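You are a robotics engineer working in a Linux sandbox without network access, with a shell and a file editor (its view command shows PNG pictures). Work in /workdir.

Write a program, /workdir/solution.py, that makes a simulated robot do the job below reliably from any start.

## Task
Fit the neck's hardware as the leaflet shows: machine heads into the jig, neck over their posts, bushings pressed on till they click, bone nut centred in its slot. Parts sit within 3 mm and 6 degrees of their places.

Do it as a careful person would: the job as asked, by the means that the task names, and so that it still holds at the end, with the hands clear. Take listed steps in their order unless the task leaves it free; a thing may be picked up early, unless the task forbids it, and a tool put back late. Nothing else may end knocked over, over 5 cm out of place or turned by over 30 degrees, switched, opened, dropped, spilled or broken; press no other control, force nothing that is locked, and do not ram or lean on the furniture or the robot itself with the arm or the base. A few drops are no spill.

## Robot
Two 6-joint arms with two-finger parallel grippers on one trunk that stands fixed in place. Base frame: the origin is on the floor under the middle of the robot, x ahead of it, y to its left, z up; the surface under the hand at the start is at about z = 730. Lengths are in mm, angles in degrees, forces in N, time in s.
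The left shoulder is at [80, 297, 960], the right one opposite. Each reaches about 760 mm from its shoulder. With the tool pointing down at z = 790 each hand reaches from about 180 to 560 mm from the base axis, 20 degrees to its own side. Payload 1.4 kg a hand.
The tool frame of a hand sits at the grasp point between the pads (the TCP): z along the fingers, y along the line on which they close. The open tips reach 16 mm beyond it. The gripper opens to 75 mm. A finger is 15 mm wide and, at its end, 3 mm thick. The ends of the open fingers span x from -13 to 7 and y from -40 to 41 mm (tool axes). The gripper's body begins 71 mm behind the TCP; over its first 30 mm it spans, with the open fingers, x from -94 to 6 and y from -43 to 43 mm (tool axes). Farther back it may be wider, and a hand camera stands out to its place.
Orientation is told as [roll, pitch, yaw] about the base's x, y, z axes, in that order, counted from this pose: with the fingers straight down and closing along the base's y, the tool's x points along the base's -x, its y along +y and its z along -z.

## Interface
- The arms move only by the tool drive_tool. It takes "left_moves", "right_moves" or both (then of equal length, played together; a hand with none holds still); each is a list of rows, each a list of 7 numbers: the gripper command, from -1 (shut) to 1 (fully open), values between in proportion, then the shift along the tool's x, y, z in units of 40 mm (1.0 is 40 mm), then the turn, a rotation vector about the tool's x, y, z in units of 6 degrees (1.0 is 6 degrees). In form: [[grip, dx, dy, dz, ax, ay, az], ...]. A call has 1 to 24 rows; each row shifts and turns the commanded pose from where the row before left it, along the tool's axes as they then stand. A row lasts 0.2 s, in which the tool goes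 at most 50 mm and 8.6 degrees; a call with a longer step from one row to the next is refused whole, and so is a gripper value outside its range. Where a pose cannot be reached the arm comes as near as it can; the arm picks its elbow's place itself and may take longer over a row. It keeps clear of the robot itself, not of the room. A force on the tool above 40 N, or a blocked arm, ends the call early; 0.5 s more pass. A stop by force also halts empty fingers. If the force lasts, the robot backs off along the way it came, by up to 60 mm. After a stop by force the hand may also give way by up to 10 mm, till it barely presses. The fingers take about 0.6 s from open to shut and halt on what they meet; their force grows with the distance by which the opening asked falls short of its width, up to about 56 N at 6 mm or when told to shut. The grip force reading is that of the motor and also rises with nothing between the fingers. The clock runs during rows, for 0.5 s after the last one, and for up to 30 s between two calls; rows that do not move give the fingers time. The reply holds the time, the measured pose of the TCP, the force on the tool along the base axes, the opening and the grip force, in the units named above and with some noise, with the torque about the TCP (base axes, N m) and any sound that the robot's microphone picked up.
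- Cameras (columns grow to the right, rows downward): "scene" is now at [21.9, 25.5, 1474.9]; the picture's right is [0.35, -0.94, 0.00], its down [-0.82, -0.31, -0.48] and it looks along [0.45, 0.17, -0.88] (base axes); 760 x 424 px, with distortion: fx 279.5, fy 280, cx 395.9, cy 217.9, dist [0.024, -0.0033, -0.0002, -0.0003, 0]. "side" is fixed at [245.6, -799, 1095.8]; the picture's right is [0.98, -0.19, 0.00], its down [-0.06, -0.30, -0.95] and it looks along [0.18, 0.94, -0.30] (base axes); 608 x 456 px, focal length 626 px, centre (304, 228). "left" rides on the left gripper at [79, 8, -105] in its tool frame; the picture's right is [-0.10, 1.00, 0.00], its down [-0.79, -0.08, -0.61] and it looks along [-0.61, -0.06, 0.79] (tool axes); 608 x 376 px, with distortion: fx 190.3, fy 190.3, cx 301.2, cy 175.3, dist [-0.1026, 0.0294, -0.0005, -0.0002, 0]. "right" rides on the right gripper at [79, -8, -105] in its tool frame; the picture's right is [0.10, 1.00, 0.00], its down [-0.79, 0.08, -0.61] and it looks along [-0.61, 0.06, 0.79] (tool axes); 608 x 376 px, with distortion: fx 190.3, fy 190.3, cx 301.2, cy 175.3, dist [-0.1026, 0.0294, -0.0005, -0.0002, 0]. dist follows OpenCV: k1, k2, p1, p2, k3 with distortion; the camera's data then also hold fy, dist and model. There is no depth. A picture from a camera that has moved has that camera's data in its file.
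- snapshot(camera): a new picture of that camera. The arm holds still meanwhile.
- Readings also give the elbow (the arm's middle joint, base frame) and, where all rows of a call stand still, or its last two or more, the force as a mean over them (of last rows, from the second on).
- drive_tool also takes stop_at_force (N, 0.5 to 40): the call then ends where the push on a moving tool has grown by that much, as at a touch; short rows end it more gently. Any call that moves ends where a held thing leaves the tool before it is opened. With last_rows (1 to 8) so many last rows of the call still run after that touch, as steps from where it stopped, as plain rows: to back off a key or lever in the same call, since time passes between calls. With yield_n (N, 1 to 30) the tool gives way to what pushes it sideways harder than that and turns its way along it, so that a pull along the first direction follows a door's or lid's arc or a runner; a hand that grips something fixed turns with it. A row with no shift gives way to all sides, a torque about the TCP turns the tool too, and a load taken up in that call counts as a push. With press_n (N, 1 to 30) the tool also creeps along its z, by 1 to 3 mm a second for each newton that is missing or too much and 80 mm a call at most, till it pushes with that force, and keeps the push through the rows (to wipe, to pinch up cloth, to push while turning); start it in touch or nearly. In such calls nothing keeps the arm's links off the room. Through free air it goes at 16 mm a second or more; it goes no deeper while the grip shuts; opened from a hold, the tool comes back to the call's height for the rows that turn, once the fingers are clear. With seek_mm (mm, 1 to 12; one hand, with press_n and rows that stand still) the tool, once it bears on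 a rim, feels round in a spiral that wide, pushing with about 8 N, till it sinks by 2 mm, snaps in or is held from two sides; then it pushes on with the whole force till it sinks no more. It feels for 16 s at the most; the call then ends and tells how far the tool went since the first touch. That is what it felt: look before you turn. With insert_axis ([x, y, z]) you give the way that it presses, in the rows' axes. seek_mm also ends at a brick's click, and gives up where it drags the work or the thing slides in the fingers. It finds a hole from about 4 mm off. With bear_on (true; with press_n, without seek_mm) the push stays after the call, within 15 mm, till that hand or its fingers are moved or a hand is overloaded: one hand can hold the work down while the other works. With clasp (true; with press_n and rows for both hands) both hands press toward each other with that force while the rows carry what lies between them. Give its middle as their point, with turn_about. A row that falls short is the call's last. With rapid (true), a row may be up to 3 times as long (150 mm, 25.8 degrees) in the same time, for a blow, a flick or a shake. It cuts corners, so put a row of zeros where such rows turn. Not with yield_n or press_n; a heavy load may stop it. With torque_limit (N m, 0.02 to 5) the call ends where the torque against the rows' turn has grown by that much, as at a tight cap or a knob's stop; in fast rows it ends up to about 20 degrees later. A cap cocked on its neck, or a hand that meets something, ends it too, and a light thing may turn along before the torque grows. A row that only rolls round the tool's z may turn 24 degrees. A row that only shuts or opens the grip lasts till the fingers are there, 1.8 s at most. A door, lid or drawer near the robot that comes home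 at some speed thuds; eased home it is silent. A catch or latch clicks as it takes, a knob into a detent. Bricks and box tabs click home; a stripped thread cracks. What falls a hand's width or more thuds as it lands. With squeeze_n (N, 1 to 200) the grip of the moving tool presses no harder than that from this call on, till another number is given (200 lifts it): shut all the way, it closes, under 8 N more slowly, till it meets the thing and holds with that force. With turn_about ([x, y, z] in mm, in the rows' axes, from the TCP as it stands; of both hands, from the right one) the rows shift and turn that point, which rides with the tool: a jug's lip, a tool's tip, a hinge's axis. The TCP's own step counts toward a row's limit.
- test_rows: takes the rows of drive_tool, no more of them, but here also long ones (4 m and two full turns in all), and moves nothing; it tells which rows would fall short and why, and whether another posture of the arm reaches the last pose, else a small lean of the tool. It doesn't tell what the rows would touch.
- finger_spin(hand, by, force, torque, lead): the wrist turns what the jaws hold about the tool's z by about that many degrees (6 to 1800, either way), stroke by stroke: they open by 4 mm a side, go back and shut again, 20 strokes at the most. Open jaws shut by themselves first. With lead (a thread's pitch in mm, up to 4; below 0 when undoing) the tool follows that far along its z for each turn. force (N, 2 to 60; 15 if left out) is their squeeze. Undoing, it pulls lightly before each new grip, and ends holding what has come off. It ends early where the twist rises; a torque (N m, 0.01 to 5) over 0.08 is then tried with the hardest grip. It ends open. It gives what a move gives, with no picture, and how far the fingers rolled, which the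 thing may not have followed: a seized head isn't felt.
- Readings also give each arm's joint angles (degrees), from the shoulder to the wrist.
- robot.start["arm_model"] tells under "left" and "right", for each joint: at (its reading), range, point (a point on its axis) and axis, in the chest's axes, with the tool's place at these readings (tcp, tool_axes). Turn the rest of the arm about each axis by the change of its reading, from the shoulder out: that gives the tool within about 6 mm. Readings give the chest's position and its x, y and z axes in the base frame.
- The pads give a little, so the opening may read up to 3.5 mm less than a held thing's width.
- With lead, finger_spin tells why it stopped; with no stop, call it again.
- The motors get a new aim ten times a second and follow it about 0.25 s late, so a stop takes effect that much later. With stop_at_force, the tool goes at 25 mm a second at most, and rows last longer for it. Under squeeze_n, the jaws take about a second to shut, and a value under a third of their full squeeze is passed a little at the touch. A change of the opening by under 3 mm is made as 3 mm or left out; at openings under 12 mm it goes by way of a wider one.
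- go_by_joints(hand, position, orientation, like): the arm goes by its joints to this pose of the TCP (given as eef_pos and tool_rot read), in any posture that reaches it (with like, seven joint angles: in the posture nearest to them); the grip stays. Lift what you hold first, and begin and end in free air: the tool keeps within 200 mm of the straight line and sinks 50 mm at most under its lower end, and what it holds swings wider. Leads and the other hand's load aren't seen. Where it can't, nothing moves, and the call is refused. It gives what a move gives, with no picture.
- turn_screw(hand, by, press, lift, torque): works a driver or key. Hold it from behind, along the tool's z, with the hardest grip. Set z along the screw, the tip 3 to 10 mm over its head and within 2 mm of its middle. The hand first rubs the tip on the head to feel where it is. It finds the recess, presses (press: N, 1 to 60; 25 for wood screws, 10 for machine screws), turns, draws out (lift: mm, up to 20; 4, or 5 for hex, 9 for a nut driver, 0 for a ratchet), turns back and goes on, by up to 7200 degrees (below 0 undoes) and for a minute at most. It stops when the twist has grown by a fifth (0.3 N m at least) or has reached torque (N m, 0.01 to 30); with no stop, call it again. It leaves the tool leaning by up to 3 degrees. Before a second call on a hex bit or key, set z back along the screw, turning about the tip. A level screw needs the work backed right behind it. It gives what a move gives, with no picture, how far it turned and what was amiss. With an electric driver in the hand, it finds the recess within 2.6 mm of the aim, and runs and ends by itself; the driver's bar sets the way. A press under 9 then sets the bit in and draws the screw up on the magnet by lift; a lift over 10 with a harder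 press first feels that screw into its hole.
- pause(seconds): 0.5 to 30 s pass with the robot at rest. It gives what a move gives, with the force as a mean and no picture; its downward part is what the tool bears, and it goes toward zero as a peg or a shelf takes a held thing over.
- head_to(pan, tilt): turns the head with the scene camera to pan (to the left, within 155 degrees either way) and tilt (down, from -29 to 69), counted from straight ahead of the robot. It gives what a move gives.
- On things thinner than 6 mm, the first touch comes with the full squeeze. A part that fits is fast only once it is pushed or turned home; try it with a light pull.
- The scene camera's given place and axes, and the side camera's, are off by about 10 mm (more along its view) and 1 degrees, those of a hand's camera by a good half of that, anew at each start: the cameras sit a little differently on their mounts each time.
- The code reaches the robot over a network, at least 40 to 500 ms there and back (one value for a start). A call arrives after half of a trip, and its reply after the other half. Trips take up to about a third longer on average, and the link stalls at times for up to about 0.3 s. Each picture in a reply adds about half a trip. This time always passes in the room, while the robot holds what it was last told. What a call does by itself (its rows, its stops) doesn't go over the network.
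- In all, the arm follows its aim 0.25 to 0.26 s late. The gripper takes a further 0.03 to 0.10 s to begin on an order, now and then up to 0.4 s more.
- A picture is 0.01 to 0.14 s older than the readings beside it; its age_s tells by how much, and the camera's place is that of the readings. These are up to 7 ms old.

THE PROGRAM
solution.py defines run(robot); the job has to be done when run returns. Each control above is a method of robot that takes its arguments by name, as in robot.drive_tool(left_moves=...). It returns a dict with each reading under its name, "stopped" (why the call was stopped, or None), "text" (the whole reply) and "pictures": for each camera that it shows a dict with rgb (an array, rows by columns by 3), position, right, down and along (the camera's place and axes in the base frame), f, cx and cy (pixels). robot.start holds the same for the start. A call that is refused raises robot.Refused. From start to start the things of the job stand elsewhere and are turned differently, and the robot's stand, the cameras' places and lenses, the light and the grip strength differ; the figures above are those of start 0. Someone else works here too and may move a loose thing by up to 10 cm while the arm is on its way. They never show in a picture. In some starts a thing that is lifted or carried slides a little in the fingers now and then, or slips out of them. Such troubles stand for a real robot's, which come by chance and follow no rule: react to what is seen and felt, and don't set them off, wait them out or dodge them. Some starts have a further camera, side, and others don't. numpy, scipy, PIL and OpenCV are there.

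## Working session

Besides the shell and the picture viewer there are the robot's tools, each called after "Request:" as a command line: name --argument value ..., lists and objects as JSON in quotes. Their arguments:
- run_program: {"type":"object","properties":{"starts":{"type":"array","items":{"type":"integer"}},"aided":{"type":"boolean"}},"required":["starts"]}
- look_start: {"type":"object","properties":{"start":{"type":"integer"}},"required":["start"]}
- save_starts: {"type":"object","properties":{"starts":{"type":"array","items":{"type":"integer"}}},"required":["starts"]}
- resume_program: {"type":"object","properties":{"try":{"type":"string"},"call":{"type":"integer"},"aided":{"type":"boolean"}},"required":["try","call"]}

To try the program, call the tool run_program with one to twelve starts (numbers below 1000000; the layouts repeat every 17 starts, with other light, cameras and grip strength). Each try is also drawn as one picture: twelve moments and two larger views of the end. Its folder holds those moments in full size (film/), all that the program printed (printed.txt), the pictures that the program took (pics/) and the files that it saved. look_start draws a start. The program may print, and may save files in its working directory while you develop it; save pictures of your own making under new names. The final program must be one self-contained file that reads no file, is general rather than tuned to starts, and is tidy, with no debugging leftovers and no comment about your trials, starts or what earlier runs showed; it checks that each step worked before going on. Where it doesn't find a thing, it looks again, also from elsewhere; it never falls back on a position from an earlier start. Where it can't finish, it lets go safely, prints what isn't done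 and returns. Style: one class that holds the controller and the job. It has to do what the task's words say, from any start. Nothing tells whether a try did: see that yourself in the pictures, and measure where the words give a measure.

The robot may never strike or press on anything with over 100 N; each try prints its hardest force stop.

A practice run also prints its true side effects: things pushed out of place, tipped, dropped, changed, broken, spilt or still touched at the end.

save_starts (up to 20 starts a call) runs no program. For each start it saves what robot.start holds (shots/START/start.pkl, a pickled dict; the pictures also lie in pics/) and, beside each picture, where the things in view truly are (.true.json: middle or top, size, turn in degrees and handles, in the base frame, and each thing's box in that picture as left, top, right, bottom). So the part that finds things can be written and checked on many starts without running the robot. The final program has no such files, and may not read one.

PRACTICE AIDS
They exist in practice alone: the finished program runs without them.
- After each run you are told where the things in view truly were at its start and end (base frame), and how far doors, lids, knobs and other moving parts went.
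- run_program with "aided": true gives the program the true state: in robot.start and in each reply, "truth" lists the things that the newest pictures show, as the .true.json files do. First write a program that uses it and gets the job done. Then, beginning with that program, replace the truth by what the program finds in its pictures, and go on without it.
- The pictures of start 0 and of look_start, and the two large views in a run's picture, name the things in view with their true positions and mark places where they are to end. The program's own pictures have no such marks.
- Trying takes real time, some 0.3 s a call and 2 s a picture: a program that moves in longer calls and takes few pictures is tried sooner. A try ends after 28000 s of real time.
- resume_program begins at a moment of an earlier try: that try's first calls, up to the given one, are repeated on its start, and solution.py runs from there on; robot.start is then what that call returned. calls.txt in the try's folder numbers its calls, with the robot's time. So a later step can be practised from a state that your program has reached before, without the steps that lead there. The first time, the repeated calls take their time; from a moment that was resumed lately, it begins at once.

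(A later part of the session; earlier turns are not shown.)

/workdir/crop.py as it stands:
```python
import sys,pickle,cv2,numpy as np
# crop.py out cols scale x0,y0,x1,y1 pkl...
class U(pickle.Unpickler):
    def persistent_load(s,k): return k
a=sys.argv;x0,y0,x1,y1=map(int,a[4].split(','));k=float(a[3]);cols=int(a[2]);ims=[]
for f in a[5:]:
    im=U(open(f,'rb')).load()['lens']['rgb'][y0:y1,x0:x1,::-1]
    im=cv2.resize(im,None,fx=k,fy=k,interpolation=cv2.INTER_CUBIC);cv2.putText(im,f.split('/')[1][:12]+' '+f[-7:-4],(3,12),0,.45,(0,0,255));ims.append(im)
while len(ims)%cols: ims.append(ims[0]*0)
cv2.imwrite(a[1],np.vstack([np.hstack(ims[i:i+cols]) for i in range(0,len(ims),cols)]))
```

Request:
run_program --starts '[34,35,36,37,38,39,40,41,42,43,44,45]' --aided true

```text
start 34: the program ran to its end; ended at 946 s after 494 calls; force stops 0; side effects: none; picture: runs/027_start34/film.png
truly, at the start (base frame, mm): maple guitar neck middle [276.0, 147.0, 765.0], turned -90.0 degrees; treble machine head middle [370.0, 77.0, 757.0], turned -86.0 degrees; treble machine head middle [370.0, 26.0, 757.0], turned -95.0 degrees; treble machine head middle [302.0, -215.0, 757.0], turned -4.0 degrees; bass machine head middle [370.0, -80.0, 757.0], turned -86.0 degrees; bass machine head middle [363.0, -249.0, 750.0], turned 171.0 degrees; bass machine head middle [370.0, -187.0, 757.0], turned -88.0 degrees; bone string nut middle [373.0, 270.0, 752.0], turned -90.0 degrees; brass bushing middle [352.0, 212.0, 752.0], turned 90.0 degrees; brass bushing middle [352.0, 172.0, 752.0], turned 90.0 degrees; brass bushing middle [352.0, 132.0, 752.0], turned 90.0 degrees; brass bushing middle [394.0, 212.0, 752.0], turned 90.0 degrees; brass bushing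 middle [394.0, 172.0, 752.0], turned 90.0 degrees; brass bushing middle [394.0, 132.0, 752.0], turned 90.0 degrees; green job board middle [394.0, 150.0, 741.0], turned -90.0 degrees; headstock jig middle [490.0, 156.0, 758.0], turned -90.0 degrees
truly, at the end (base frame, mm): maple guitar neck middle [490.0, 146.0, 777.0], turned -90.0 degrees; treble machine head middle [453.0, -59.0, 772.0], turned -90.0 degrees; treble machine head middle [454.0, -96.0, 772.0], turned -90.0 degrees; treble machine head middle [454.0, -133.0, 772.0], turned -90.0 degrees; bass machine head middle [528.0, -96.0, 772.0], turned -90.0 degrees; bass machine head middle [528.0, -133.0, 772.0], turned -90.0 degrees; bass machine head middle [528.0, -58.0, 772.0], turned -90.0 degrees; bone string nut middle [490.0, -1.0, 789.0], turned -90.0 degrees; brass bushing middle [470.0, -131.0, 778.0], turned 54.0 degrees; brass bushing middle [470.0, -94.0, 778.0], turned 49.0 degrees; brass bushing middle [511.0, -57.0, 778.0], turned 55.0 degrees; brass bushing middle [469.0, -57.0, 778.0], turned 65.0 degrees; brass bushing middle [512.0, -94.0, 778.0], turned 55.0 degrees; brass bushing middle [512.0, -131.0, 778.0], turned 23.0 degrees; yellow power plug middle [493.0, -399.0, 736.0], turned 92.0 degrees; white power plug middle [532.0, -364.0, 736.0], turned 91.0 degrees

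start 35: the program ran to its end; ended at 1095 s after 568 calls; force stops 0; side effects: none; picture: runs/027_start35/film.png
truly, at the start (base frame, mm): maple guitar neck middle [376.0, 147.0, 765.0], turned -90.0 degrees; treble machine head middle [487.0, 79.0, 757.0], turned -60.0 degrees; treble machine head middle [470.0, 26.0, 757.0], turned -95.0 degrees; treble machine head middle [470.0, -29.0, 757.0], turned -88.0 degrees; bass machine head middle [470.0, -80.0, 757.0], turned -86.0 degrees; bass machine head middle [470.0, -135.0, 757.0], turned -95.0 degrees; bass machine head middle [388.0, -233.0, 753.0], turned 150.0 degrees; bone string nut middle [473.0, 270.0, 752.0], turned -90.0 degrees; brass bushing middle [452.0, 212.0, 752.0], turned 90.0 degrees; brass bushing middle [452.0, 172.0, 752.0], turned 90.0 degrees; brass bushing middle [452.0, 132.0, 752.0], turned 90.0 degrees; brass bushing middle [494.0, 212.0, 752.0], turned 90.0 degrees; brass bushing middle [494.0, 172.0, 752.0], turned 90.0 degrees; brass bushing middle [494.0, 132.0, 752.0], turned 90.0 degrees; green job board middle [494.0, 150.0, 741.0], turned -90.0 degrees; yellow power plug middle [593.0, -399.0, 736.0], turned 92.0 degrees
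truly, at the end (base frame, mm): maple guitar neck middle [572.0, 145.0, 777.0], turned -92.0 degrees; treble machine head middle [523.0, -132.0, 772.0], turned -93.0 degrees; treble machine head middle [525.0, -96.0, 772.0], turned -92.0 degrees; treble machine head middle [526.0, -58.0, 772.0], turned -93.0 degrees; bass machine head middle [601.0, -62.0, 772.0], turned -93.0 degrees; bass machine head middle [599.0, -99.0, 772.0], turned -93.0 degrees; bass machine head middle [597.0, -135.0, 772.0], turned -92.0 degrees; bone string nut middle [568.0, -3.0, 789.0], turned -92.0 degrees; brass bushing middle [539.0, -131.0, 778.0], turned 22.0 degrees; brass bushing middle [542.0, -57.0, 778.0], turned 82.0 degrees; brass bushing middle [583.0, -96.0, 778.0], turned 79.0 degrees; brass bushing middle [541.0, -94.0, 778.0], turned 49.0 degrees; brass bushing middle [581.0, -133.0, 778.0], turned 40.0 degrees; brass bushing middle [584.0, -59.0, 778.0], turned 74.0 degrees; yellow power plug middle [593.0, -399.0, 736.0], turned 92.0 degrees; green job board middle [494.0, 150.0, 741.0], turned -90.0 degrees
truly, parts that move: mailer right front ear turns from 90 (shut) to 0 (open) degrees: -0 at the start, -0 to -0 on the way, -0 at the end

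start 36: the program ran to its end; ended at 1229 s after 654 calls; force stops 0; side effects: none; picture: runs/027_start36/film.png
truly, at the start (base frame, mm): maple guitar neck middle [376.0, 147.0, 765.0], turned -90.0 degrees; treble machine head middle [470.0, 77.0, 757.0], turned -86.0 degrees; treble machine head middle [470.0, 26.0, 757.0], turned -95.0 degrees; treble machine head middle [470.0, -29.0, 757.0], turned -88.0 degrees; bass machine head middle [470.0, -80.0, 757.0], turned -86.0 degrees; bass machine head middle [476.0, -172.0, 757.0], turned -81.0 degrees; bass machine head middle [380.0, -220.0, 757.0], turned 105.0 degrees; bone string nut middle [473.0, 270.0, 752.0], turned -90.0 degrees; brass bushing middle [452.0, 212.0, 752.0], turned 90.0 degrees; brass bushing middle [452.0, 172.0, 752.0], turned 90.0 degrees; brass bushing middle [452.0, 132.0, 752.0], turned 90.0 degrees; brass bushing middle [494.0, 212.0, 752.0], turned 90.0 degrees; brass bushing middle [494.0, 172.0, 752.0], turned 90.0 degrees; brass bushing middle [494.0, 132.0, 752.0], turned 90.0 degrees; green job board middle [494.0, 150.0, 741.0], turned -90.0 degrees; headstock jig middle [590.0, 156.0, 758.0], turned -90.0 degrees
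truly, at the end (base frame, mm): maple guitar neck middle [577.0, 145.0, 777.0], turned -92.0 degrees; treble machine head middle [532.0, -95.0, 772.0], turned -92.0 degrees; treble machine head middle [530.0, -132.0, 772.0], turned -92.0 degrees; treble machine head middle [533.0, -58.0, 772.0], turned -92.0 degrees; bass machine head middle [607.0, -61.0, 772.0], turned -92.0 degrees; bass machine head middle [606.0, -98.0, 772.0], turned -91.0 degrees; bass machine head middle [604.0, -135.0, 772.0], turned -92.0 degrees; bone string nut middle [573.0, -3.0, 789.0], turned -92.0 degrees; brass bushing middle [549.0, -57.0, 778.0], turned 50.0 degrees; brass bushing middle [548.0, -94.0, 778.0], turned 62.0 degrees; brass bushing middle [589.0, -132.0, 778.0], turned 57.0 degrees; brass bushing middle [547.0, -131.0, 778.0], turned 49.0 degrees; brass bushing middle [590.0, -95.0, 778.0], turned 50.0 degrees; brass bushing middle [591.0, -58.0, 778.0], turned 74.0 degrees; yellow power plug middle [593.0, -399.0, 736.0], turned 92.0 degrees; white power plug middle [632.0, -364.0, 736.0], turned 91.0 degrees
truly, parts that move: mailer right front ear turns from 90 (shut) to 0 (open) degrees: -0 at the start, -0 to -0 on the way, -0 at the end

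start 37: the program ran to its end; ended at 1242 s after 590 calls; force stops 0; side effects: none; picture: runs/027_start37/film.png
truly, at the start (base frame, mm): maple guitar neck middle [376.0, 197.0, 765.0], turned -90.0 degrees; treble machine head middle [470.0, 127.0, 757.0], turned -86.0 degrees; treble machine head middle [470.0, 76.0, 757.0], turned -95.0 degrees; treble machine head middle [489.0, -23.0, 757.0], turned 128.0 degrees; bass machine head middle [397.0, -162.0, 757.0], turned -9.0 degrees; bass machine head middle [482.0, -107.0, 757.0], turned 173.0 degrees; bass machine head middle [458.0, -187.0, 748.0], turned -86.0 degrees; bone string nut middle [473.0, 320.0, 752.0], turned -90.0 degrees; brass bushing middle [452.0, 262.0, 752.0], turned 90.0 degrees; brass bushing middle [452.0, 222.0, 752.0], turned 90.0 degrees; brass bushing middle [452.0, 182.0, 752.0], turned 90.0 degrees; brass bushing middle [494.0, 262.0, 752.0], turned 90.0 degrees; brass bushing middle [494.0, 222.0, 752.0], turned 90.0 degrees; brass bushing middle [494.0, 182.0, 752.0], turned 90.0 degrees; green job board middle [494.0, 200.0, 741.0], turned -90.0 degrees; headstock jig middle [590.0, 206.0, 758.0], turned -90.0 degrees
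truly, at the end (base frame, mm): maple guitar neck middle [564.0, 191.0, 777.0], turned -94.0 degrees; treble machine head middle [514.0, -12.0, 772.0], turned -93.0 degrees; treble machine head middle [512.0, -49.0, 772.0], turned -93.0 degrees; treble machine head middle [510.0, -85.0, 772.0], turned -94.0 degrees; bass machine head middle [584.0, -90.0, 772.0], turned -93.0 degrees; bass machine head middle [586.0, -53.0, 772.0], turned -93.0 degrees; bass machine head middle [588.0, -16.0, 772.0], turned -93.0 degrees; bone string nut middle [558.0, 43.0, 789.0], turned -94.0 degrees; brass bushing middle [526.0, -84.0, 778.0], turned 27.0 degrees; brass bushing middle [531.0, -10.0, 778.0], turned 78.0 degrees; brass bushing middle [572.0, -13.0, 778.0], turned 80.0 degrees; brass bushing middle [528.0, -47.0, 778.0], turned 57.0 degrees; brass bushing middle [568.0, -87.0, 778.0], turned 47.0 degrees; brass bushing middle [570.0, -50.0, 778.0], turned 66.0 degrees; yellow power plug middle [593.0, -349.0, 736.0], turned 92.0 degrees; green job board middle [494.0, 200.0, 741.0], turned -90.0 degrees
truly, parts that move: mailer right inner wall turns from 90 (shut) to 0 (open) degrees: -0 at the start, -0 to -0 on the way, -0 at the end

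start 38: the program ran to its end; ended at 1065 s after 578 calls; force stops 0; side effects: none; picture: runs/027_start38/film.png
truly, at the start (base frame, mm): maple guitar neck middle [376.0, 147.0, 765.0], turned -90.0 degrees; treble machine head middle [470.0, 77.0, 757.0], turned -86.0 degrees; treble machine head middle [470.0, 26.0, 757.0], turned -95.0 degrees; treble machine head middle [470.0, -29.0, 757.0], turned -88.0 degrees; bass machine head middle [470.0, -80.0, 757.0], turned -86.0 degrees; bass machine head middle [393.0, -227.0, 754.0], turned 45.0 degrees; bass machine head middle [481.0, -233.0, 752.0], turned 41.0 degrees; bone string nut middle [473.0, 270.0, 752.0], turned -90.0 degrees; brass bushing middle [452.0, 212.0, 752.0], turned 90.0 degrees; brass bushing middle [452.0, 172.0, 752.0], turned 90.0 degrees; brass bushing middle [452.0, 132.0, 752.0], turned 90.0 degrees; brass bushing middle [494.0, 172.0, 752.0], turned 90.0 degrees; brass bushing middle [494.0, 132.0, 752.0], turned 90.0 degrees; green job board middle [494.0, 150.0, 741.0], turned -90.0 degrees
truly, at the end (base frame, mm): maple guitar neck middle [581.0, 146.0, 777.0], turned -91.0 degrees; treble machine head middle [539.0, -95.0, 772.0], turned -91.0 degrees; treble machine head middle [538.0, -132.0, 772.0], turned -91.0 degrees; treble machine head middle [539.0, -58.0, 772.0], turned -92.0 degrees; bass machine head middle [613.0, -60.0, 772.0], turned -91.0 degrees; bass machine head middle [612.0, -134.0, 772.0], turned -91.0 degrees; bass machine head middle [613.0, -97.0, 772.0], turned -91.0 degrees; bone string nut middle [578.0, -2.0, 789.0], turned -91.0 degrees; brass bushing middle [554.0, -131.0, 778.0], turned 37.0 degrees; brass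 bushing middle [555.0, -94.0, 778.0], turned 47.0 degrees; brass bushing middle [597.0, -95.0, 778.0], turned 80.0 degrees; brass bushing middle [556.0, -57.0, 778.0], turned 47.0 degrees; brass bushing middle [596.0, -132.0, 778.0], turned 40.0 degrees; brass bushing middle [598.0, -58.0, 778.0], turned 77.0 degrees; yellow power plug middle [593.0, -399.0, 736.0], turned 92.0 degrees; white power plug middle [632.0, -364.0, 736.0], turned 91.0 degrees
truly, parts that move: mailer left front ear turns from 90 (shut) to 0 (open) degrees: -0 at the start, -0 to -0 on the way, -0 at the end; mailer right front ear turns from 90 (shut) to 0 (open) degrees: -0 at the start, -0 to -0 on the way, -0 at the end

start 39: the program ran to its end; ended at 975 s after 508 calls; force stops 0; side effects: none; picture: runs/027_start39/film.png
truly, at the start (base frame, mm): maple guitar neck middle [326.0, 97.0, 765.0], turned -90.0 degrees; treble machine head middle [420.0, 27.0, 757.0], turned -86.0 degrees; treble machine head middle [420.0, -24.0, 757.0], turned -95.0 degrees; treble machine head middle [420.0, -79.0, 757.0], turned -88.0 degrees; bass machine head middle [420.0, -130.0, 757.0], turned -86.0 degrees; bass machine head middle [420.0, -186.0, 757.0], turned -95.0 degrees; bass machine head middle [416.0, -267.0, 757.0], turned 98.0 degrees; bone string nut middle [423.0, 220.0, 752.0], turned -90.0 degrees; brass bushing middle [402.0, 162.0, 752.0], turned 90.0 degrees; brass bushing middle [402.0, 122.0, 752.0], turned 90.0 degrees; brass bushing middle [402.0, 82.0, 752.0], turned 90.0 degrees; brass bushing middle [444.0, 162.0, 752.0], turned 90.0 degrees; brass bushing middle [444.0, 122.0, 752.0], turned 90.0 degrees; brass bushing middle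 [444.0, 82.0, 752.0], turned 90.0 degrees; green job board middle [444.0, 100.0, 741.0], turned -90.0 degrees; headstock jig middle [540.0, 106.0, 758.0], turned -90.0 degrees
truly, at the end (base frame, mm): maple guitar neck middle [540.0, 97.0, 777.0], turned -90.0 degrees; treble machine head middle [504.0, -145.0, 772.0], turned -90.0 degrees; treble machine head middle [504.0, -182.0, 772.0], turned -89.0 degrees; treble machine head middle [503.0, -108.0, 772.0], turned -90.0 degrees; bass machine head middle [578.0, -108.0, 772.0], turned -91.0 degrees; bass machine head middle [577.0, -145.0, 772.0], turned -91.0 degrees; bass machine head middle [578.0, -182.0, 772.0], turned -91.0 degrees; bone string nut middle [541.0, -51.0, 789.0], turned -90.0 degrees; brass bushing middle [519.0, -106.0, 778.0], turned 37.0 degrees; brass bushing middle [520.0, -143.0, 778.0], turned 60.0 degrees; brass bushing middle [561.0, -106.0, 778.0], turned 61.0 degrees; brass bushing middle [520.0, -180.0, 778.0], turned 41.0 degrees; brass bushing middle [562.0, -143.0, 778.0], turned 61.0 degrees; brass bushing middle [562.0, -180.0, 778.0], turned 60.0 degrees; yellow power plug middle [543.0, -449.0, 736.0], turned 92.0 degrees; white power plug middle [582.0, -414.0, 736.0], turned 91.0 degrees

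start 40: the program ran to its end; ended at 1029 s after 504 calls; force stops 0; side effects: none; picture: runs/027_start40/film.png
truly, at the start (base frame, mm): maple guitar neck middle [326.0, 97.0, 765.0], turned -90.0 degrees; treble machine head middle [420.0, 27.0, 757.0], turned -86.0 degrees; treble machine head middle [420.0, -24.0, 757.0], turned -95.0 degrees; treble machine head middle [420.0, -79.0, 757.0], turned -88.0 degrees; bass machine head middle [420.0, -130.0, 757.0], turned -86.0 degrees; bass machine head middle [420.0, -186.0, 757.0], turned -95.0 degrees; bass machine head middle [373.0, -286.0, 753.0], turned 171.0 degrees; bone string nut middle [423.0, 220.0, 752.0], turned -90.0 degrees; brass bushing middle [402.0, 162.0, 752.0], turned 90.0 degrees; brass bushing middle [402.0, 122.0, 752.0], turned 90.0 degrees; brass bushing middle [402.0, 82.0, 752.0], turned 90.0 degrees; brass bushing middle [444.0, 162.0, 752.0], turned 90.0 degrees; brass bushing middle [444.0, 122.0, 752.0], turned 90.0 degrees; brass bushing middle [444.0, 82.0, 752.0], turned 90.0 degrees; green job board middle [444.0, 100.0, 741.0], turned -90.0 degrees; headstock jig middle [540.0, 106.0, 758.0], turned -90.0 degrees
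truly, at the end (base frame, mm): maple guitar neck middle [540.0, 97.0, 777.0], turned -90.0 degrees; treble machine head middle [504.0, -145.0, 772.0], turned -91.0 degrees; treble machine head middle [503.0, -182.0, 772.0], turned -90.0 degrees; treble machine head middle [503.0, -108.0, 772.0], turned -91.0 degrees; bass machine head middle [577.0, -108.0, 772.0], turned -90.0 degrees; bass machine head middle [578.0, -145.0, 772.0], turned -91.0 degrees; bass machine head middle [578.0, -182.0, 772.0], turned -90.0 degrees; bone string nut middle [541.0, -50.0, 789.0], turned -90.0 degrees; brass bushing middle [519.0, -106.0, 778.0], turned 49.0 degrees; brass bushing middle [519.0, -180.0, 778.0], turned 58.0 degrees; brass bushing middle [561.0, -143.0, 778.0], turned 60.0 degrees; brass bushing middle [519.0, -143.0, 778.0], turned 37.0 degrees; brass bushing middle [561.0, -180.0, 778.0], turned 58.0 degrees; brass bushing middle [561.0, -106.0, 778.0], turned 62.0 degrees; yellow power plug middle [543.0, -449.0, 736.0], turned 92.0 degrees; white power plug middle [582.0, -414.0, 736.0], turned 91.0 degrees

start 41: the program ran to its end; ended at 368 s after 180 calls; force stops 0; side effects: none; picture: runs/027_start41/film.png
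truly, at the start (base frame, mm): maple guitar neck middle [426.0, 197.0, 765.0], turned -90.0 degrees; treble machine head middle [498.0, 133.0, 757.0], turned 166.0 degrees; treble machine head middle [520.0, 76.0, 757.0], turned -95.0 degrees; treble machine head middle [537.0, 17.0, 757.0], turned -79.0 degrees; bass machine head middle [520.0, -30.0, 757.0], turned -86.0 degrees; bass machine head middle [447.0, -193.0, 748.0], turned -116.0 degrees; bass machine head middle [520.0, -136.0, 757.0], turned -88.0 degrees; bone string nut middle [523.0, 320.0, 752.0], turned -90.0 degrees; brass bushing middle [502.0, 262.0, 752.0], turned 90.0 degrees; brass bushing middle [502.0, 222.0, 752.0], turned 90.0 degrees; brass bushing middle [502.0, 182.0, 752.0], turned 90.0 degrees; brass bushing middle [544.0, 262.0, 752.0], turned 90.0 degrees; brass bushing middle [544.0, 222.0, 752.0], turned 90.0 degrees; brass bushing middle [544.0, 182.0, 752.0], turned 90.0 degrees; green job board middle [544.0, 200.0, 741.0], turned -90.0 degrees; headstock jig middle [640.0, 206.0, 758.0], turned -90.0 degrees
truly, at the end (base frame, mm): maple guitar neck middle [426.0, 197.0, 765.0], turned -90.0 degrees; treble machine head middle [498.0, 133.0, 757.0], turned 166.0 degrees; treble machine head middle [567.0, -14.0, 772.0], turned -92.0 degrees; treble machine head middle [489.0, 439.0, 757.0], turned -30.0 degrees; bass machine head middle [488.0, 44.0, 757.0], turned -105.0 degrees; bass machine head middle [447.0, -193.0, 748.0], turned -116.0 degrees; bass machine head middle [520.0, -137.0, 757.0], turned -88.0 degrees; bone string nut middle [523.0, 320.0, 752.0], turned -90.0 degrees; brass bushing middle [502.0, 262.0, 752.0], turned 90.0 degrees; brass bushing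 middle [502.0, 222.0, 752.0], turned 90.0 degrees; brass bushing middle [502.0, 182.0, 752.0], turned 90.0 degrees; brass bushing middle [544.0, 262.0, 752.0], turned 90.0 degrees; brass bushing middle [544.0, 222.0, 752.0], turned 90.0 degrees; brass bushing middle [544.0, 182.0, 752.0], turned 90.0 degrees; green job board middle [544.0, 200.0, 741.0], turned -90.0 degrees; headstock jig middle [615.0, 198.0, 758.0], turned -93.0 degrees
gave up 'too much trouble: a machine head is not where it was'

start 42: the program ran to its end; ended at 249 s after 133 calls; force stops 0; side effects: none; picture: runs/027_start42/film.png
truly, at the start (base frame, mm): maple guitar neck middle [426.0, 247.0, 765.0], turned -90.0 degrees; treble machine head middle [507.0, 181.0, 757.0], turned 125.0 degrees; treble machine head middle [520.0, 126.0, 757.0], turned -95.0 degrees; treble machine head middle [547.0, 58.0, 757.0], turned -134.0 degrees; bass machine head middle [435.0, -141.0, 752.0], turned -145.0 degrees; bass machine head middle [505.0, -41.0, 757.0], turned -29.0 degrees; bass machine head middle [502.0, -115.0, 757.0], turned -134.0 degrees; bone string nut middle [523.0, 370.0, 752.0], turned -90.0 degrees; brass bushing middle [502.0, 312.0, 752.0], turned 90.0 degrees; brass bushing middle [502.0, 272.0, 752.0], turned 90.0 degrees; brass bushing middle [502.0, 232.0, 752.0], turned 90.0 degrees; brass bushing middle [544.0, 312.0, 752.0], turned 90.0 degrees; brass bushing middle [544.0, 272.0, 752.0], turned 90.0 degrees; brass bushing middle [544.0, 232.0, 752.0], turned 90.0 degrees; green job board middle [544.0, 250.0, 741.0], turned -90.0 degrees; headstock jig middle [640.0, 256.0, 758.0], turned -90.0 degrees
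truly, at the end (base frame, mm): maple guitar neck middle [426.0, 247.0, 765.0], turned -90.0 degrees; treble machine head middle [507.0, 181.0, 757.0], turned 125.0 degrees; treble machine head middle [562.0, 45.0, 772.0], turned -94.0 degrees; treble machine head middle [487.0, 489.0, 757.0], turned -31.0 degrees; bass machine head middle [435.0, -141.0, 752.0], turned -145.0 degrees; bass machine head middle [505.0, -41.0, 757.0], turned -29.0 degrees; bass machine head middle [502.0, -115.0, 757.0], turned -134.0 degrees; bone string nut middle [523.0, 370.0, 752.0], turned -90.0 degrees; brass bushing middle [502.0, 312.0, 752.0], turned 90.0 degrees; brass bushing middle [502.0, 272.0, 752.0], turned 90.0 degrees; brass bushing middle [502.0, 232.0, 752.0], turned 90.0 degrees; brass bushing middle [544.0, 312.0, 752.0], turned 90.0 degrees; brass bushing middle [544.0, 272.0, 752.0], turned 90.0 degrees; brass bushing middle [544.0, 232.0, 752.0], turned 90.0 degrees; green job board middle [544.0, 250.0, 741.0], turned -90.0 degrees; headstock jig middle [614.0, 256.0, 758.0], turned -94.0 degrees
gave up 'too much trouble: a machine head is not where it was'

start 43: the program ran to its end; ended at 976 s after 465 calls; force stops 0; side effects: none; picture: runs/027_start43/film.png
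truly, at the start (base frame, mm): maple guitar neck middle [276.0, 97.0, 765.0], turned -90.0 degrees; treble machine head middle [370.0, 27.0, 757.0], turned -86.0 degrees; treble machine head middle [370.0, -24.0, 757.0], turned -95.0 degrees; treble machine head middle [370.0, -79.0, 757.0], turned -88.0 degrees; bass machine head middle [375.0, -135.0, 757.0], turned 138.0 degrees; bass machine head middle [280.0, -285.0, 753.0], turned 172.0 degrees; bass machine head middle [357.0, -235.0, 757.0], turned -74.0 degrees; bone string nut middle [373.0, 220.0, 752.0], turned -90.0 degrees; brass bushing middle [352.0, 162.0, 752.0], turned 90.0 degrees; brass bushing middle [352.0, 122.0, 752.0], turned 90.0 degrees; brass bushing middle [352.0, 82.0, 752.0], turned 90.0 degrees; brass bushing middle [394.0, 162.0, 752.0], turned 90.0 degrees; brass bushing middle [394.0, 122.0, 752.0], turned 90.0 degrees; brass bushing middle [394.0, 82.0, 752.0], turned 90.0 degrees; green job board middle [394.0, 100.0, 741.0], turned -90.0 degrees; headstock jig middle [490.0, 106.0, 758.0], turned -90.0 degrees
truly, at the end (base frame, mm): maple guitar neck middle [490.0, 97.0, 777.0], turned -90.0 degrees; treble machine head middle [453.0, -145.0, 772.0], turned -91.0 degrees; treble machine head middle [454.0, -182.0, 772.0], turned -90.0 degrees; treble machine head middle [453.0, -108.0, 772.0], turned -89.0 degrees; bass machine head middle [528.0, -182.0, 772.0], turned -90.0 degrees; bass machine head middle [528.0, -145.0, 772.0], turned -90.0 degrees; bass machine head middle [528.0, -108.0, 772.0], turned -90.0 degrees; bone string nut middle [490.0, -51.0, 789.0], turned -90.0 degrees; brass bushing middle [470.0, -106.0, 778.0], turned 58.0 degrees; brass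 bushing middle [470.0, -180.0, 778.0], turned 44.0 degrees; brass bushing middle [512.0, -143.0, 778.0], turned 60.0 degrees; brass bushing middle [470.0, -143.0, 778.0], turned 40.0 degrees; brass bushing middle [512.0, -180.0, 778.0], turned 56.0 degrees; brass bushing middle [512.0, -106.0, 778.0], turned 60.0 degrees; yellow power plug middle [493.0, -449.0, 736.0], turned 92.0 degrees; white power plug middle [532.0, -414.0, 736.0], turned 91.0 degrees

start 44: the program ran to its end; ended at 966 s after 507 calls; force stops 1, the hardest at 40 N; side effects: none; picture: runs/027_start44/film.png
truly, at the start (base frame, mm): maple guitar neck middle [326.0, 147.0, 765.0], turned -90.0 degrees; treble machine head middle [420.0, 77.0, 757.0], turned -86.0 degrees; treble machine head middle [420.0, 26.0, 757.0], turned -95.0 degrees; treble machine head middle [420.0, -29.0, 757.0], turned -88.0 degrees; bass machine head middle [420.0, -80.0, 757.0], turned -86.0 degrees; bass machine head middle [420.0, -135.0, 757.0], turned -95.0 degrees; bass machine head middle [377.0, -218.0, 757.0], turned 83.0 degrees; bone string nut middle [423.0, 270.0, 752.0], turned -90.0 degrees; brass bushing middle [402.0, 212.0, 752.0], turned 90.0 degrees; brass bushing middle [402.0, 172.0, 752.0], turned 90.0 degrees; brass bushing middle [402.0, 132.0, 752.0], turned 90.0 degrees; brass bushing middle [444.0, 212.0, 752.0], turned 90.0 degrees; brass bushing middle [444.0, 172.0, 752.0], turned 90.0 degrees; brass bushing middle [444.0, 132.0, 752.0], turned 90.0 degrees; green job board middle [444.0, 150.0, 741.0], turned -90.0 degrees; headstock jig middle [540.0, 156.0, 758.0], turned -90.0 degrees
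truly, at the end (base frame, mm): maple guitar neck middle [540.0, 147.0, 777.0], turned -90.0 degrees; treble machine head middle [504.0, -95.0, 772.0], turned -90.0 degrees; treble machine head middle [504.0, -132.0, 772.0], turned -90.0 degrees; treble machine head middle [503.0, -58.0, 772.0], turned -91.0 degrees; bass machine head middle [578.0, -58.0, 772.0], turned -90.0 degrees; bass machine head middle [578.0, -95.0, 772.0], turned -90.0 degrees; bass machine head middle [578.0, -132.0, 772.0], turned -90.0 degrees; bone string nut middle [542.0, -1.0, 789.0], turned -90.0 degrees; brass bushing middle [520.0, -93.0, 778.0], turned 36.0 degrees; brass bushing middle [520.0, -130.0, 778.0], turned 36.0 degrees; brass bushing middle [562.0, -130.0, 778.0], turned 62.0 degrees; brass bushing middle [520.0, -56.0, 778.0], turned 46.0 degrees; brass bushing middle [562.0, -93.0, 778.0], turned 38.0 degrees; brass bushing middle [562.0, -56.0, 778.0], turned 78.0 degrees; yellow power plug middle [543.0, -399.0, 736.0], turned 92.0 degrees; white power plug middle [582.0, -364.0, 736.0], turned 91.0 degrees

start 45: the program ran to its end; ended at 1077 s after 500 calls; force stops 0; side effects: none; picture: runs/027_start45/film.png
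truly, at the start (base frame, mm): maple guitar neck middle [326.0, 97.0, 765.0], turned -90.0 degrees; treble machine head middle [435.0, 45.0, 757.0], turned 81.0 degrees; treble machine head middle [420.0, -24.0, 757.0], turned -95.0 degrees; treble machine head middle [408.0, -75.0, 757.0], turned 86.0 degrees; bass machine head middle [420.0, -130.0, 757.0], turned -86.0 degrees; bass machine head middle [420.0, -185.0, 757.0], turned -95.0 degrees; bass machine head middle [336.0, -268.0, 757.0], turned 104.0 degrees; bone string nut middle [423.0, 220.0, 752.0], turned -90.0 degrees; brass bushing middle [402.0, 162.0, 752.0], turned 90.0 degrees; brass bushing middle [402.0, 122.0, 752.0], turned 90.0 degrees; brass bushing middle [402.0, 82.0, 752.0], turned 90.0 degrees; brass bushing middle [444.0, 162.0, 752.0], turned 90.0 degrees; brass bushing middle [444.0, 122.0, 752.0], turned 90.0 degrees; brass bushing middle [444.0, 82.0, 752.0], turned 90.0 degrees; green job board middle [444.0, 100.0, 741.0], turned -90.0 degrees; headstock jig middle [540.0, 106.0, 758.0], turned -90.0 degrees
truly, at the end (base frame, mm): maple guitar neck middle [541.0, 98.0, 777.0], turned -90.0 degrees; treble machine head middle [504.0, -145.0, 772.0], turned -90.0 degrees; treble machine head middle [504.0, -108.0, 772.0], turned -90.0 degrees; treble machine head middle [504.0, -182.0, 772.0], turned -90.0 degrees; bass machine head middle [578.0, -108.0, 772.0], turned -90.0 degrees; bass machine head middle [578.0, -145.0, 772.0], turned -90.0 degrees; bass machine head middle [578.0, -182.0, 772.0], turned -90.0 degrees; bone string nut middle [541.0, -50.0, 789.0], turned -90.0 degrees; brass bushing middle [520.0, -179.0, 778.0], turned 60.0 degrees; brass bushing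 middle [520.0, -142.0, 778.0], turned 61.0 degrees; brass bushing middle [562.0, -105.0, 778.0], turned 62.0 degrees; brass bushing middle [520.0, -105.0, 778.0], turned 36.0 degrees; brass bushing middle [562.0, -179.0, 778.0], turned 60.0 degrees; brass bushing middle [562.0, -142.0, 778.0], turned 62.0 degrees; yellow power plug middle [543.0, -449.0, 736.0], turned 92.0 degrees; white power plug middle [582.0, -414.0, 736.0], turned 91.0 degrees
```

```bash
cd /workdir && for s in 41 42; do echo == $s; grep -nE "PLAN|TROUBLE|CARRIED|SETDOWN|SEARCH|release|GAVE UP|CRASH" runs/027_start$s/log.txt | cut -c1-170 | tail -22; done; awk '/TROUBLE/{c++} c==1' runs/027_start42/log.txt | head -30 | cut -c1-170
```

```text
== 41
192:PLAN treb11 [513.6 73.8 740.1 y174.5 l0.0] right from [510.5 71.3 775.0 y40 t30] to jig6 [556.7 -19.1 790.0 y42 t30] cpu 1.6
231:   release treb11 on jig6 [-21.3 36.3 14.5 y-179.9 l0.6] w 4.8
238:CARRIED treb11 True
240:PLAN treb12 [475.6 449.6 740.5 y-120.6 l0.0] left from [471.1 447.0 774.6 y29 t40] to jig6 [553.0 -51.1 789.4 y-34 t40] cpu 1.3
254:TROUBLE a machine head is not where it was call 124 view 27
256:SEARCH [-49.32 254.45   0.02]
265:PLAN treb12 [475.3 450.2 740.5 y-119.9 l0.0] left from [470.9 447.7 774.6 y30 t40] to jig6 [552.5 -51.5 789.4 y-34 t40] cpu 0.9
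278:TROUBLE a machine head is not where it was call 135 view 30
280:SEARCH [-49.18 254.59  -0.03]
289:PLAN treb12 [475.2 450.3 740.5 y-119.7 l0.0] left from [470.7 447.7 774.7 y30 t40] to jig6 [552.4 -51.6 789.5 y-34 t40] cpu 1.2
302:TROUBLE a machine head is not where it was call 146 view 33
304:SEARCH [-49.19 254.66  -0.05]
313:PLAN treb12 [475.0 450.1 740.6 y-119.6 l0.0] left from [470.6 447.5 774.7 y30 t40] to jig6 [552.3 -51.7 789.5 y-34 t40] cpu 0.9
326:TROUBLE a machine head is not where it was call 158 view 36
328:SEARCH [-49.25 254.57  -0.02]
337:PLAN treb12 [475.0 450.2 740.6 y-119.8 l0.0] left from [470.6 447.6 774.7 y30 t40] to jig6 [552.3 -51.6 789.5 y-34 t40] cpu 0.8
350:TROUBLE a machine head is not where it was call 169 view 39
352:SEARCH [-49.22 254.6   -0.02]
361:PLAN treb12 [475.0 450.3 740.6 y-119.7 l0.0] left from [470.6 447.7 774.7 y30 t40] to jig6 [552.3 -51.7 789.5 y-34 t40] cpu 0.9
374:TROUBLE a machine head is not where it was call 180 view 42
376:GAVE UP File "solution.py", line 1633, in work
392:    if s.troubles>=globals().get('MAXTROUBLE',99): raise KeyError('too much trouble: %s'%e)
== 42
148:PLAN treb12 [533.2 118.8 739.9 y174.4 l0.0] left from [529.5 120.2 774.8 y-21 t30] to jig6 [570.5 39.3 789.9 y-20 t30] cpu 0.4
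181:   release treb12 on jig6 [-20.8 37.5 15.1 y-179.7 l0.4] w 4.8
188:CARRIED treb12 True
190:PLAN treb13 [492.0 498.5 740.0 y-120.4 l0.0] left from [488.0 496.3 774.5 y30 t35] to jig6 [567.8 4.0 789.5 y-35 t35] cpu 1.1
203:TROUBLE a machine head is not where it was call 85 view 21
205:SEARCH [-51.74 254.08  -0.01]
214:PLAN treb13 [491.9 496.4 739.9 y-120.7 l0.0] left from [487.9 494.2 774.5 y29 t35] to jig6 [567.4 4.2 789.5 y-35 t35] cpu 1.1
227:TROUBLE a machine head is not where it was call 93 view 24
229:SEARCH [-51.43 254.05  -0.03]
238:PLAN treb13 [491.5 496.5 739.9 y-120.4 l0.0] left from [487.5 494.2 774.5 y30 t35] to jig6 [567.2 4.1 789.5 y-35 t35] cpu 1.0
251:TROUBLE a machine head is not where it was call 103 view 27
253:SEARCH [-51.53 254.13  -0.02]
262:PLAN treb13 [491.6 496.4 739.9 y-120.4 l0.0] left from [487.6 494.1 774.5 y30 t35] to jig6 [567.2 4.0 789.4 y-35 t35] cpu 0.9
275:TROUBLE a machine head is not where it was call 113 view 30
277:SEARCH [-51.45 254.12  -0.03]
286:PLAN treb13 [491.7 496.3 739.9 y-120.5 l0.0] left from [487.7 494.1 774.5 y29 t35] to jig6 [567.2 4.0 789.4 y-35 t35] cpu 0.8
299:TROUBLE a machine head is not where it was call 123 view 33
301:SEARCH [-51.34 254.12  -0.03]
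310:PLAN treb13 [491.7 496.2 739.9 y-120.7 l0.0] left from [487.8 493.9 774.5 y29 t35] to jig6 [567.2 4.0 789.4 y-35 t35] cpu 0.8
323:TROUBLE a machine head is not where it was call 133 view 36
325:GAVE UP File "solution.py", line 1633, in work
341:    if s.troubles>=globals().get('MAXTROUBLE',99): raise KeyError('too much trouble: %s'%e)
TROUBLE a machine head is not where it was call 85 view 21
MARK trouble call=85 t=164.7
SEARCH [-51.74 254.08  -0.01]
    moved 17 short [-0.07  0.42 -0.34 -0.09 -0.06 -0.14] [ 1.   0.9 -1.8] F [-0.3, -1.1, 0.2]
VIEW 22 left t=170.3 call=88 cpu=27 [472.4 486.5 860.0 y30 t10]
    match boar5 jig6 neck7 [0.99 0.97 0.83] [546. 890. 246.] surp 1.1 [ 0.15  1.11 -0.21  0.13  0.02  0.17]
    match treb13 [0.95] [126.] surp 0.4 [-0.88  0.14 -0.01  0.    0.   -0.33]
    match bass13 [0.61] [115.] surp 0.6 [-0.85  0.14  0.03 -0.    0.    1.94]
    match treb13 [0.95] [126.] surp 0.4 [-0.88  0.14 -0.01  0.    0.   -0.33]
   choose treb13 True [-51.4 254.1 0.0 y-120.3 l0.0] err [-0.7  0.2  0.5] true treb [487.0, 489.0, 757.0] y-31.0 l0
MARK carry call=88 t=170.3
PLAN treb13 [491.9 496.4 739.9 y-120.7 l0.0] left from [487.9 494.2 774.5 y29 t35] to jig6 [567.4 4.2 789.5 y-35 t35] cpu 1.1
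    moved 14 short [ 0.14  0.15  0.14 -0.03 -0.07  0.04] [-0.4 -1.8 -2. ] F [2.0, 1.2, 0.3]
VIEW 23 left t=177.4 call=91 cpu=30 [488.0 496.4 831.7 y29 t35]
    match boar5 jig6 neck7 [0.99 0.97 0.85] [507. 832. 343.] surp 0.6 [-0.21  0.15 -0.2   0.03  0.02 -0.13]
    match treb13 [0.93] [119.] surp 0.6 [ 0.1  -0.14 -0.07  0.03  0.01  0.02]
      treb13 True [-51.5 254.0 -0.0 y-120.3 l0.0] err [-0.8  0.2  0.5] true treb [487.0, 489.0, 757.0] y-31.0 l0
    moved 5 short [ 0.09 -0.47 -0.06  0.18 -0.19 -0.06] [ 1.5 -0.6  3.8] F [-0.1, 0.4, -0.3]
VIEW 24 left t=180.4 call=93 cpu=30 [492.6 498.0 788.9 y30 t37]
    match boar5 jig6 neck7 [0.97 0.97 0.86] [319. 652. 553.] surp 1.1 [-0.76 -0.15 -0.51  0.09  0.07 -0.09]
    match treb13 unseen
      treb13 False [-51.4 254.1 -0.0 y-120.3 l0.0] err [-0.8  0.2  0.5] true treb [487.0, 489.0, 757.0] y-31.0 l0
    match treb13 unseen
      treb13 False [-51.4 254.1 -0.0 y-120.3 l0.0] err [-0.8  0.2  0.5] true treb [487.0, 489.0, 757.0] y-31.0 l0
```

```bash
cd /workdir && grep -E "TROUBLE|SETDOWN" runs/027_*/log.txt | grep -v "start4[12]" | cut -c6-150; n=$(grep -n 'passed its limit' runs/027_start44/log.txt | head -1 | cut -d: -f1); sed -n $((n-12)),$((n+6))p runs/027_start44/log.txt | cut -c1-200
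```

```text
027_start36/log.txt:TROUBLE a machine head does not go into its place call 262 view 57
027_start36/log.txt:SETDOWN bass11
027_start37/log.txt:TROUBLE a machine head is not where it was call 109 view 24
027_start40/log.txt:TROUBLE the left arm was stopped: None call 468 view 116
027_start44/log.txt:TROUBLE the right arm was stopped: None call 393 view 102
    match bass11 [0.85] [20.] surp 0.4 [-0.17  0.01 -0.04  0.03 -0.03  0.83]
      bass11 True [117.2 -205.9 14.8 y1.7 l0.1] err [0.2 0.5 0.3] true bass [577.0, -58.0, 772.0] y-90.0 l0
    match bush17 [0.92] [42.] surp 0.4 [-0.02 -0.01 -0.11 -0.28  0.47 -0.01]
      bush17 True [120.2 -206.9 79.0 y-14.6 l0.5] err [ 0.3  0.2 -0. ] true bras [564.0, -57.0, 823.0] y76.0 l2
    moved 6 short [ 0.05  0.07 -0.19  0.31  0.14 -0.24] [-0.3 -0.3 -0. ] F [-0.2, 0.0, -0.1]
VIEW 66 right t=408.6 call=221 cpu=54 [565.4 -55.8 814.9 y31 t31]
    match boar5 jig6 neck7 [1.   0.87 0.86] [192. 453. 962.] surp 1.5 [-0.83  0.38 -0.06 -0.05  0.06  0.03]
    match bass11 unseen
      bass11 False [117.2 -206.0 14.8 y1.6 l0.1] err [0.2 0.5 0.3] true bass [577.0, -58.0, 772.0] y-90.0 l0
    match bush17 [0.88] [42.] surp 0.3 [-0.    0.02 -0.04 -0.25  0.46 -0.02]
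      bush17 True [119.8 -205.2 58.8 y-13.6 l0.7] err [ 0.8 -0.3 -0.2] true bras [563.0, -55.0, 803.0] y77.0 l3
    trim 0.9 -> [-0.39 -0.07] yaw -0.02 2 kicks [1.7 1.4 1.2 1.5 1.4 1.2]
   !! stopped in row 13 (right hand): the force on the tool passed its limit at 40 N (the readings are from after the stop); the commanded pose is now the measured one ['stopped in row 13 (right hand)
    moved 10 short [-0.01  0.64  0.88 -1.25 -0.18  0.01] [-1.8 -0.4 -9.1] F [-1.3, -0.6, 1.9]
   release bush17 on bass11 [1.1 0.1 23.9 y-15.1 l0.5] w 13.4
    fingers 28 -> 27.5
    moved 6 short [-0.09 -0.12  0.31 -0.48 -0.02 -0.02] [ 0.9 -0.5  0.1] F [2.2, 1.0, 0.8]
CARRIED bush17 True
MARK press call=227 t=420.0
```

```bash
cd /workdir && for s in 40 44; do n=$(grep -n 'TROUBLE' runs/027_start$s/log.txt | head -1 | cut -d: -f1); sed -n $((n-5)),$((n+5))p runs/027_start$s/log.txt | cut -c1-420; echo; done; python crop.py v/a.png 3 1.5 150,20,470,300 runs/027_start42/im/{022,023,024}.pkl
```

```text
    fingers 0 -> 3.8
    moved 5 short [ 0.   -0.26  0.45 -0.59  0.01 -0.02] [ 0.2 -0.  -0.1] F [0.3, 0.9, -1.1]
VIEW 116 left t=947.5 call=466 cpu=101 [429.9 222.6 789.6 y0 t10]
    match boar5 jig6 neck7 [1.  0.9 0.9] [142. 802. 577.] surp 0.8 [-0.17 -0.1  -0.29  0.12  0.05 -0.03]
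   !! stopped in row 17 (left hand): the held thing left the tool; the commanded pose is now the measured one ['stopped in row 17 (left hand): the held thing left the tool; the commanded pose is now the measured one']
TROUBLE the left arm was stopped: None call 468 view 116
MARK trouble call=468 t=953.9
   release nut8 on boar5 [-72.5 -60.1 25.4 y14.9 l0.1] w 0.0
    fingers 22 -> 22.0
    moved 6 short [-0.04  0.06 -0.14  0.12  0.01 -0.02] [0.3 0.1 0.2] F [0.2, -0.8, -1.0]
SEARCH [-72.48 -60.14  25.44]

VIEW 102 right t=739.9 call=391 cpu=90 [375.8 -1.4 777.1 y45 t20]
    match boar5 jig6 neck7 [0.89 0.85 0.8 ] [311. 446. 458.] surp 0.9 [ 0.66 -0.59 -0.12 -0.04 -0.07 -0.04]
    match bush16 [0.92] [38.] surp 0.2 [ 0.06  0.16  0.03 -0.07  0.02  0.04]
      bush16 True [-70.8 -150.3 20.2 y-29.9 l0.0] err [ 0.2 -0.3  0.2] true bras [373.0, 0.0, 764.0] y66.0 l0
   !! stopped in row 6 (right hand): the held thing left the tool; the commanded pose is now the measured one ['stopped in row 6 (right hand): the held thing left the tool; the commanded pose is now the measured one']
TROUBLE the right arm was stopped: None call 393 view 102
MARK trouble call=393 t=743.3
   release bush16 on boar5 [-62.1 -154.8 80.7 y-31.2 l0.4] w 0.0
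    fingers 28 -> 28.0
    moved 6 short [ 0.02 -0.36  0.55 -0.44  0.   -0.02] [-0.6 -0.3  0.2] F [0.9, 0.3, -0.2]
SEARCH [ -62.07 -154.76   80.66]
```

View /workdir/v/a.png

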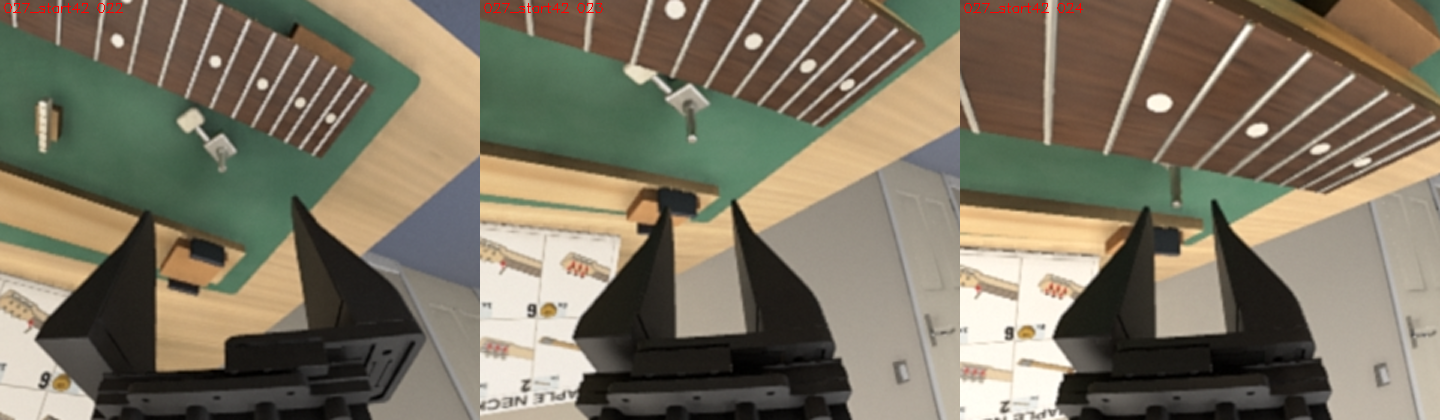

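```bash
cd /workdir && python dev/puts.py runs/027_*/log.txt | cut -c1-260; n=$(grep -n 'TROUBLE' runs/027_start36/log.txt | head -1 | cut -d: -f1); sed -n $((n-130)),$((n))p runs/027_start36/log.txt | grep -E "PLAN|in hand|      bass|trim|fingers" | cut -c1-150 | head -30
```

```text
treb 63 attempts [ 0 61  1  0  0  0  0  0  1]
  pct [-1.5 -0.4  0.3  1.   8.7] [-1.3 -0.9 -0.1  0.8  2.5] [-14.   -0.6   0.    0.6   1.4]
     027_start36 25 [ -29.7 -330.5    1. ] ['-0.5 0.1 -8.9', '-0.9 -0.8 -8.6', '-1.9 -0.9 -9.', '-0.6 -0.6 -9.7', '-1.4 0.7 -8.5', '-1.6 -0.4 -10.6', '-2.6 -1.4 -8.6', '-1.6 -0.8 -10.5']
     027_start37 30 [20.6 37.9 15.3] ['-0.8 -0.9 -8.1', '-1. -1.2 -4.7']
neck 10 attempts [ 0 10]
  pct [-0.3 -0.3  0.5  1.   1.2] [-1.4 -1.4 -0.5  0.2  0.3] [25.7 26.1 27.9 29.3 29.5]
bush 61 attempts [ 2 58  0  0  1]
  pct [-62.1  -1.4   0.    1.1   1.4] [-154.8   -0.9    0.1    1.     1.8] [20.6 21.3 22.5 25.1 80.7]
   tilt 15 [1, 1, 1, 1, 1, 1, 1]
   tilt 20 [1, 1, 1, 1, 4, 1, 1, 1, 1, 1, 1, 1, 1, 1, 1, 1, 0, 1, 1]
   tilt 25 [1, 1, 1, 1, 1, 1, 1, 1, 1, 1, 1, 1, 1, 1, 1, 1, 1, 1, 1, 1]
   tilt 30 [1, 1, 1, 1, 1, 1, 0, 1, 1, 1]
   tilt 35 [1, 1, 1, 1]
   tilt 40 [1]
     027_start36 20 [-1.3 -2.3 23.9] ['-2.1 -0.8 -20.4', '-1.9 -2. -17.5', '-1.3 -1.3 -20.', '-0.9 -2.2 -9.']
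nut 11 attempts [ 0 10  1]
  pct [-1.2 -1.   0.1  1.6  2. ] [90.9 91.1 91.8 92.6 92.6] [19.  19.  20.2 21.6 22.3]
     027_start37 25 [-0.2 92.  22.3] ['-1.7 1.2 -7.4', '-0.7 0.3 -6.5']
PLAN bass11 [386.9 -219.4 737.9 y-166.9 l0.8] right from [385.8 -218.8 773.7 y-47 t10] to boar5 [436.0 -139.2 774.8 y74 t10] cpu 1.4
      bass11 True [-98.0 -367.3 -0.2 y-165.5 l1.2] err [-0.1  0.2  0.2] true bass [380.0, -220.0, 757.0] y105.0 l0
      bass11 True [-98.0 -367.5 -0.1 y-165.6 l0.6] err [-0.1  0.3  0.3] true bass [380.0, -220.0, 757.0] y105.0 l0
    trim 0.9 -> [-0.27  0.1 ] yaw 0.09 1 kicks [1.3 1.5 1.1 1.4 1.7 2. ]
   in hand bass11 [ 0.5  -0.92  1.3 ]
    fingers 0 -> 4.3
      bass11 True [-97.2 -366.8 18.9 y-165.0 l1.3] err [ 0.6 -0.4 -0.8] true bass [380.0, -219.0, 777.0] y106.0 l2
      bass11 True [-49.5 -287.1 23.7 y-44.6 l0.7] err [-0.5 -0.5  0.4] true bass [455.0, -149.0, 781.0] y-134.0 l1
    fingers 32 -> 32.4
PLAN bass11 [436.3 -138.1 738.9 y-46.0 l0.0] right from [433.1 -137.2 774.2 y-16 t25] to jig6 [576.8 -139.2 789.0 y27 t25] cpu 0.4
      bass11 True [-49.8 -284.4 0.0 y-43.5 l0.0] err [0.4 0.2 0.5] true bass [454.0, -147.0, 757.0] y-133.0 l0
      bass11 True [-49.8 -284.4 0.0 y-43.6 l0.0] err [0.4 0.1 0.5] true bass [454.0, -147.0, 757.0] y-133.0 l0
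    trim 0.4 -> [ 0.08 -0.38] yaw -0.05 0 kicks [1.3 1.5 1.1 1.4 1.7 2. ]
   in hand bass11 [ 1.58 -0.59  1.8 ]
    fingers 0 -> 4.3
      bass11 True [-50.8 -284.1 19.7 y-45.8 l0.7] err [-0.3  1.   0.4] true bass [453.0, -148.0, 777.0] y-138.0 l0
      bass11 True [92.3 -281.6 43.4 y-2.7 l0.5] err [-0.6  1.6 -0.2] true bass [603.0, -136.0, 801.0] y-98.0 l1
      bass11 True [95.3 -281.5 30.3 y-8.5 l0.2] err [-1.2  0.2  0.9] true bass [606.0, -136.0, 787.0] y-99.0 l0
    trim 8.8 -> [-0.41 -0.29] yaw -0.17 8 kicks [0.8 1.7 2.1 1.7 1.2 2. ]
      bass11 True [97.2 -280.8 30.0 y-2.1 l1.5] err [-1.3 -0.1  0.8] true bass [608.0, -133.0, 787.0] y-93.0 l2
    trim 0.6 -> [-0.29 -0.56] yaw -0.09 1 kicks [0.8 1.7 2.1 1.9 1.2 2. ]
      bass11 True [93.6 -281.6 25.8 y-2.2 l0.4] err [-0.6 -0.2  1.4] true bass [604.0, -134.0, 782.0] y-93.0 l1
    trim 1.3 -> [ 0.23 -0.05] yaw -0.20 2 kicks [1.1 1.7 2.1 1.9 1.4 2. ]
      bass11 True [96.0 -280.1 32.2 y-1.9 l1.2] err [-0.5 -0.8  1. ] true bass [606.0, -132.0, 789.0] y-93.0 l2
    trim 2.0 -> [0.53 0.04] yaw -0.14 5 kicks [1.1 1.7 2.1 1.6 1.7 2. ]
      bass11 True [96.6 -279.8 27.4 y-2.1 l1.0] err [-0.7 -0.5  1. ] true bass [607.0, -132.0, 784.0] y-93.0 l1
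    trim 0.8 -> [ 0.53 -0.46] yaw -0.15 1 kicks [1.1 1.7 2.1 1.6 1.6 2. ]
      bass11 True [95.8 -281.0 28.6 y-2.5 l1.0] err [-0.6 -0.8  1.4] true bass [606.0, -133.0, 785.0] y-93.0 l1
    trim 1.4 -> [ 0.33 -0.73] yaw -0.36 2 kicks [1.1 1.6 2.1 1.6 1.6 2. ]
      bass11 True [96.6 -281.3 27.1 y-2.2 l0.3] err [-0.6 -0.8  0.7] true bass [607.0, -133.0, 784.0] y-93.0 l1
```

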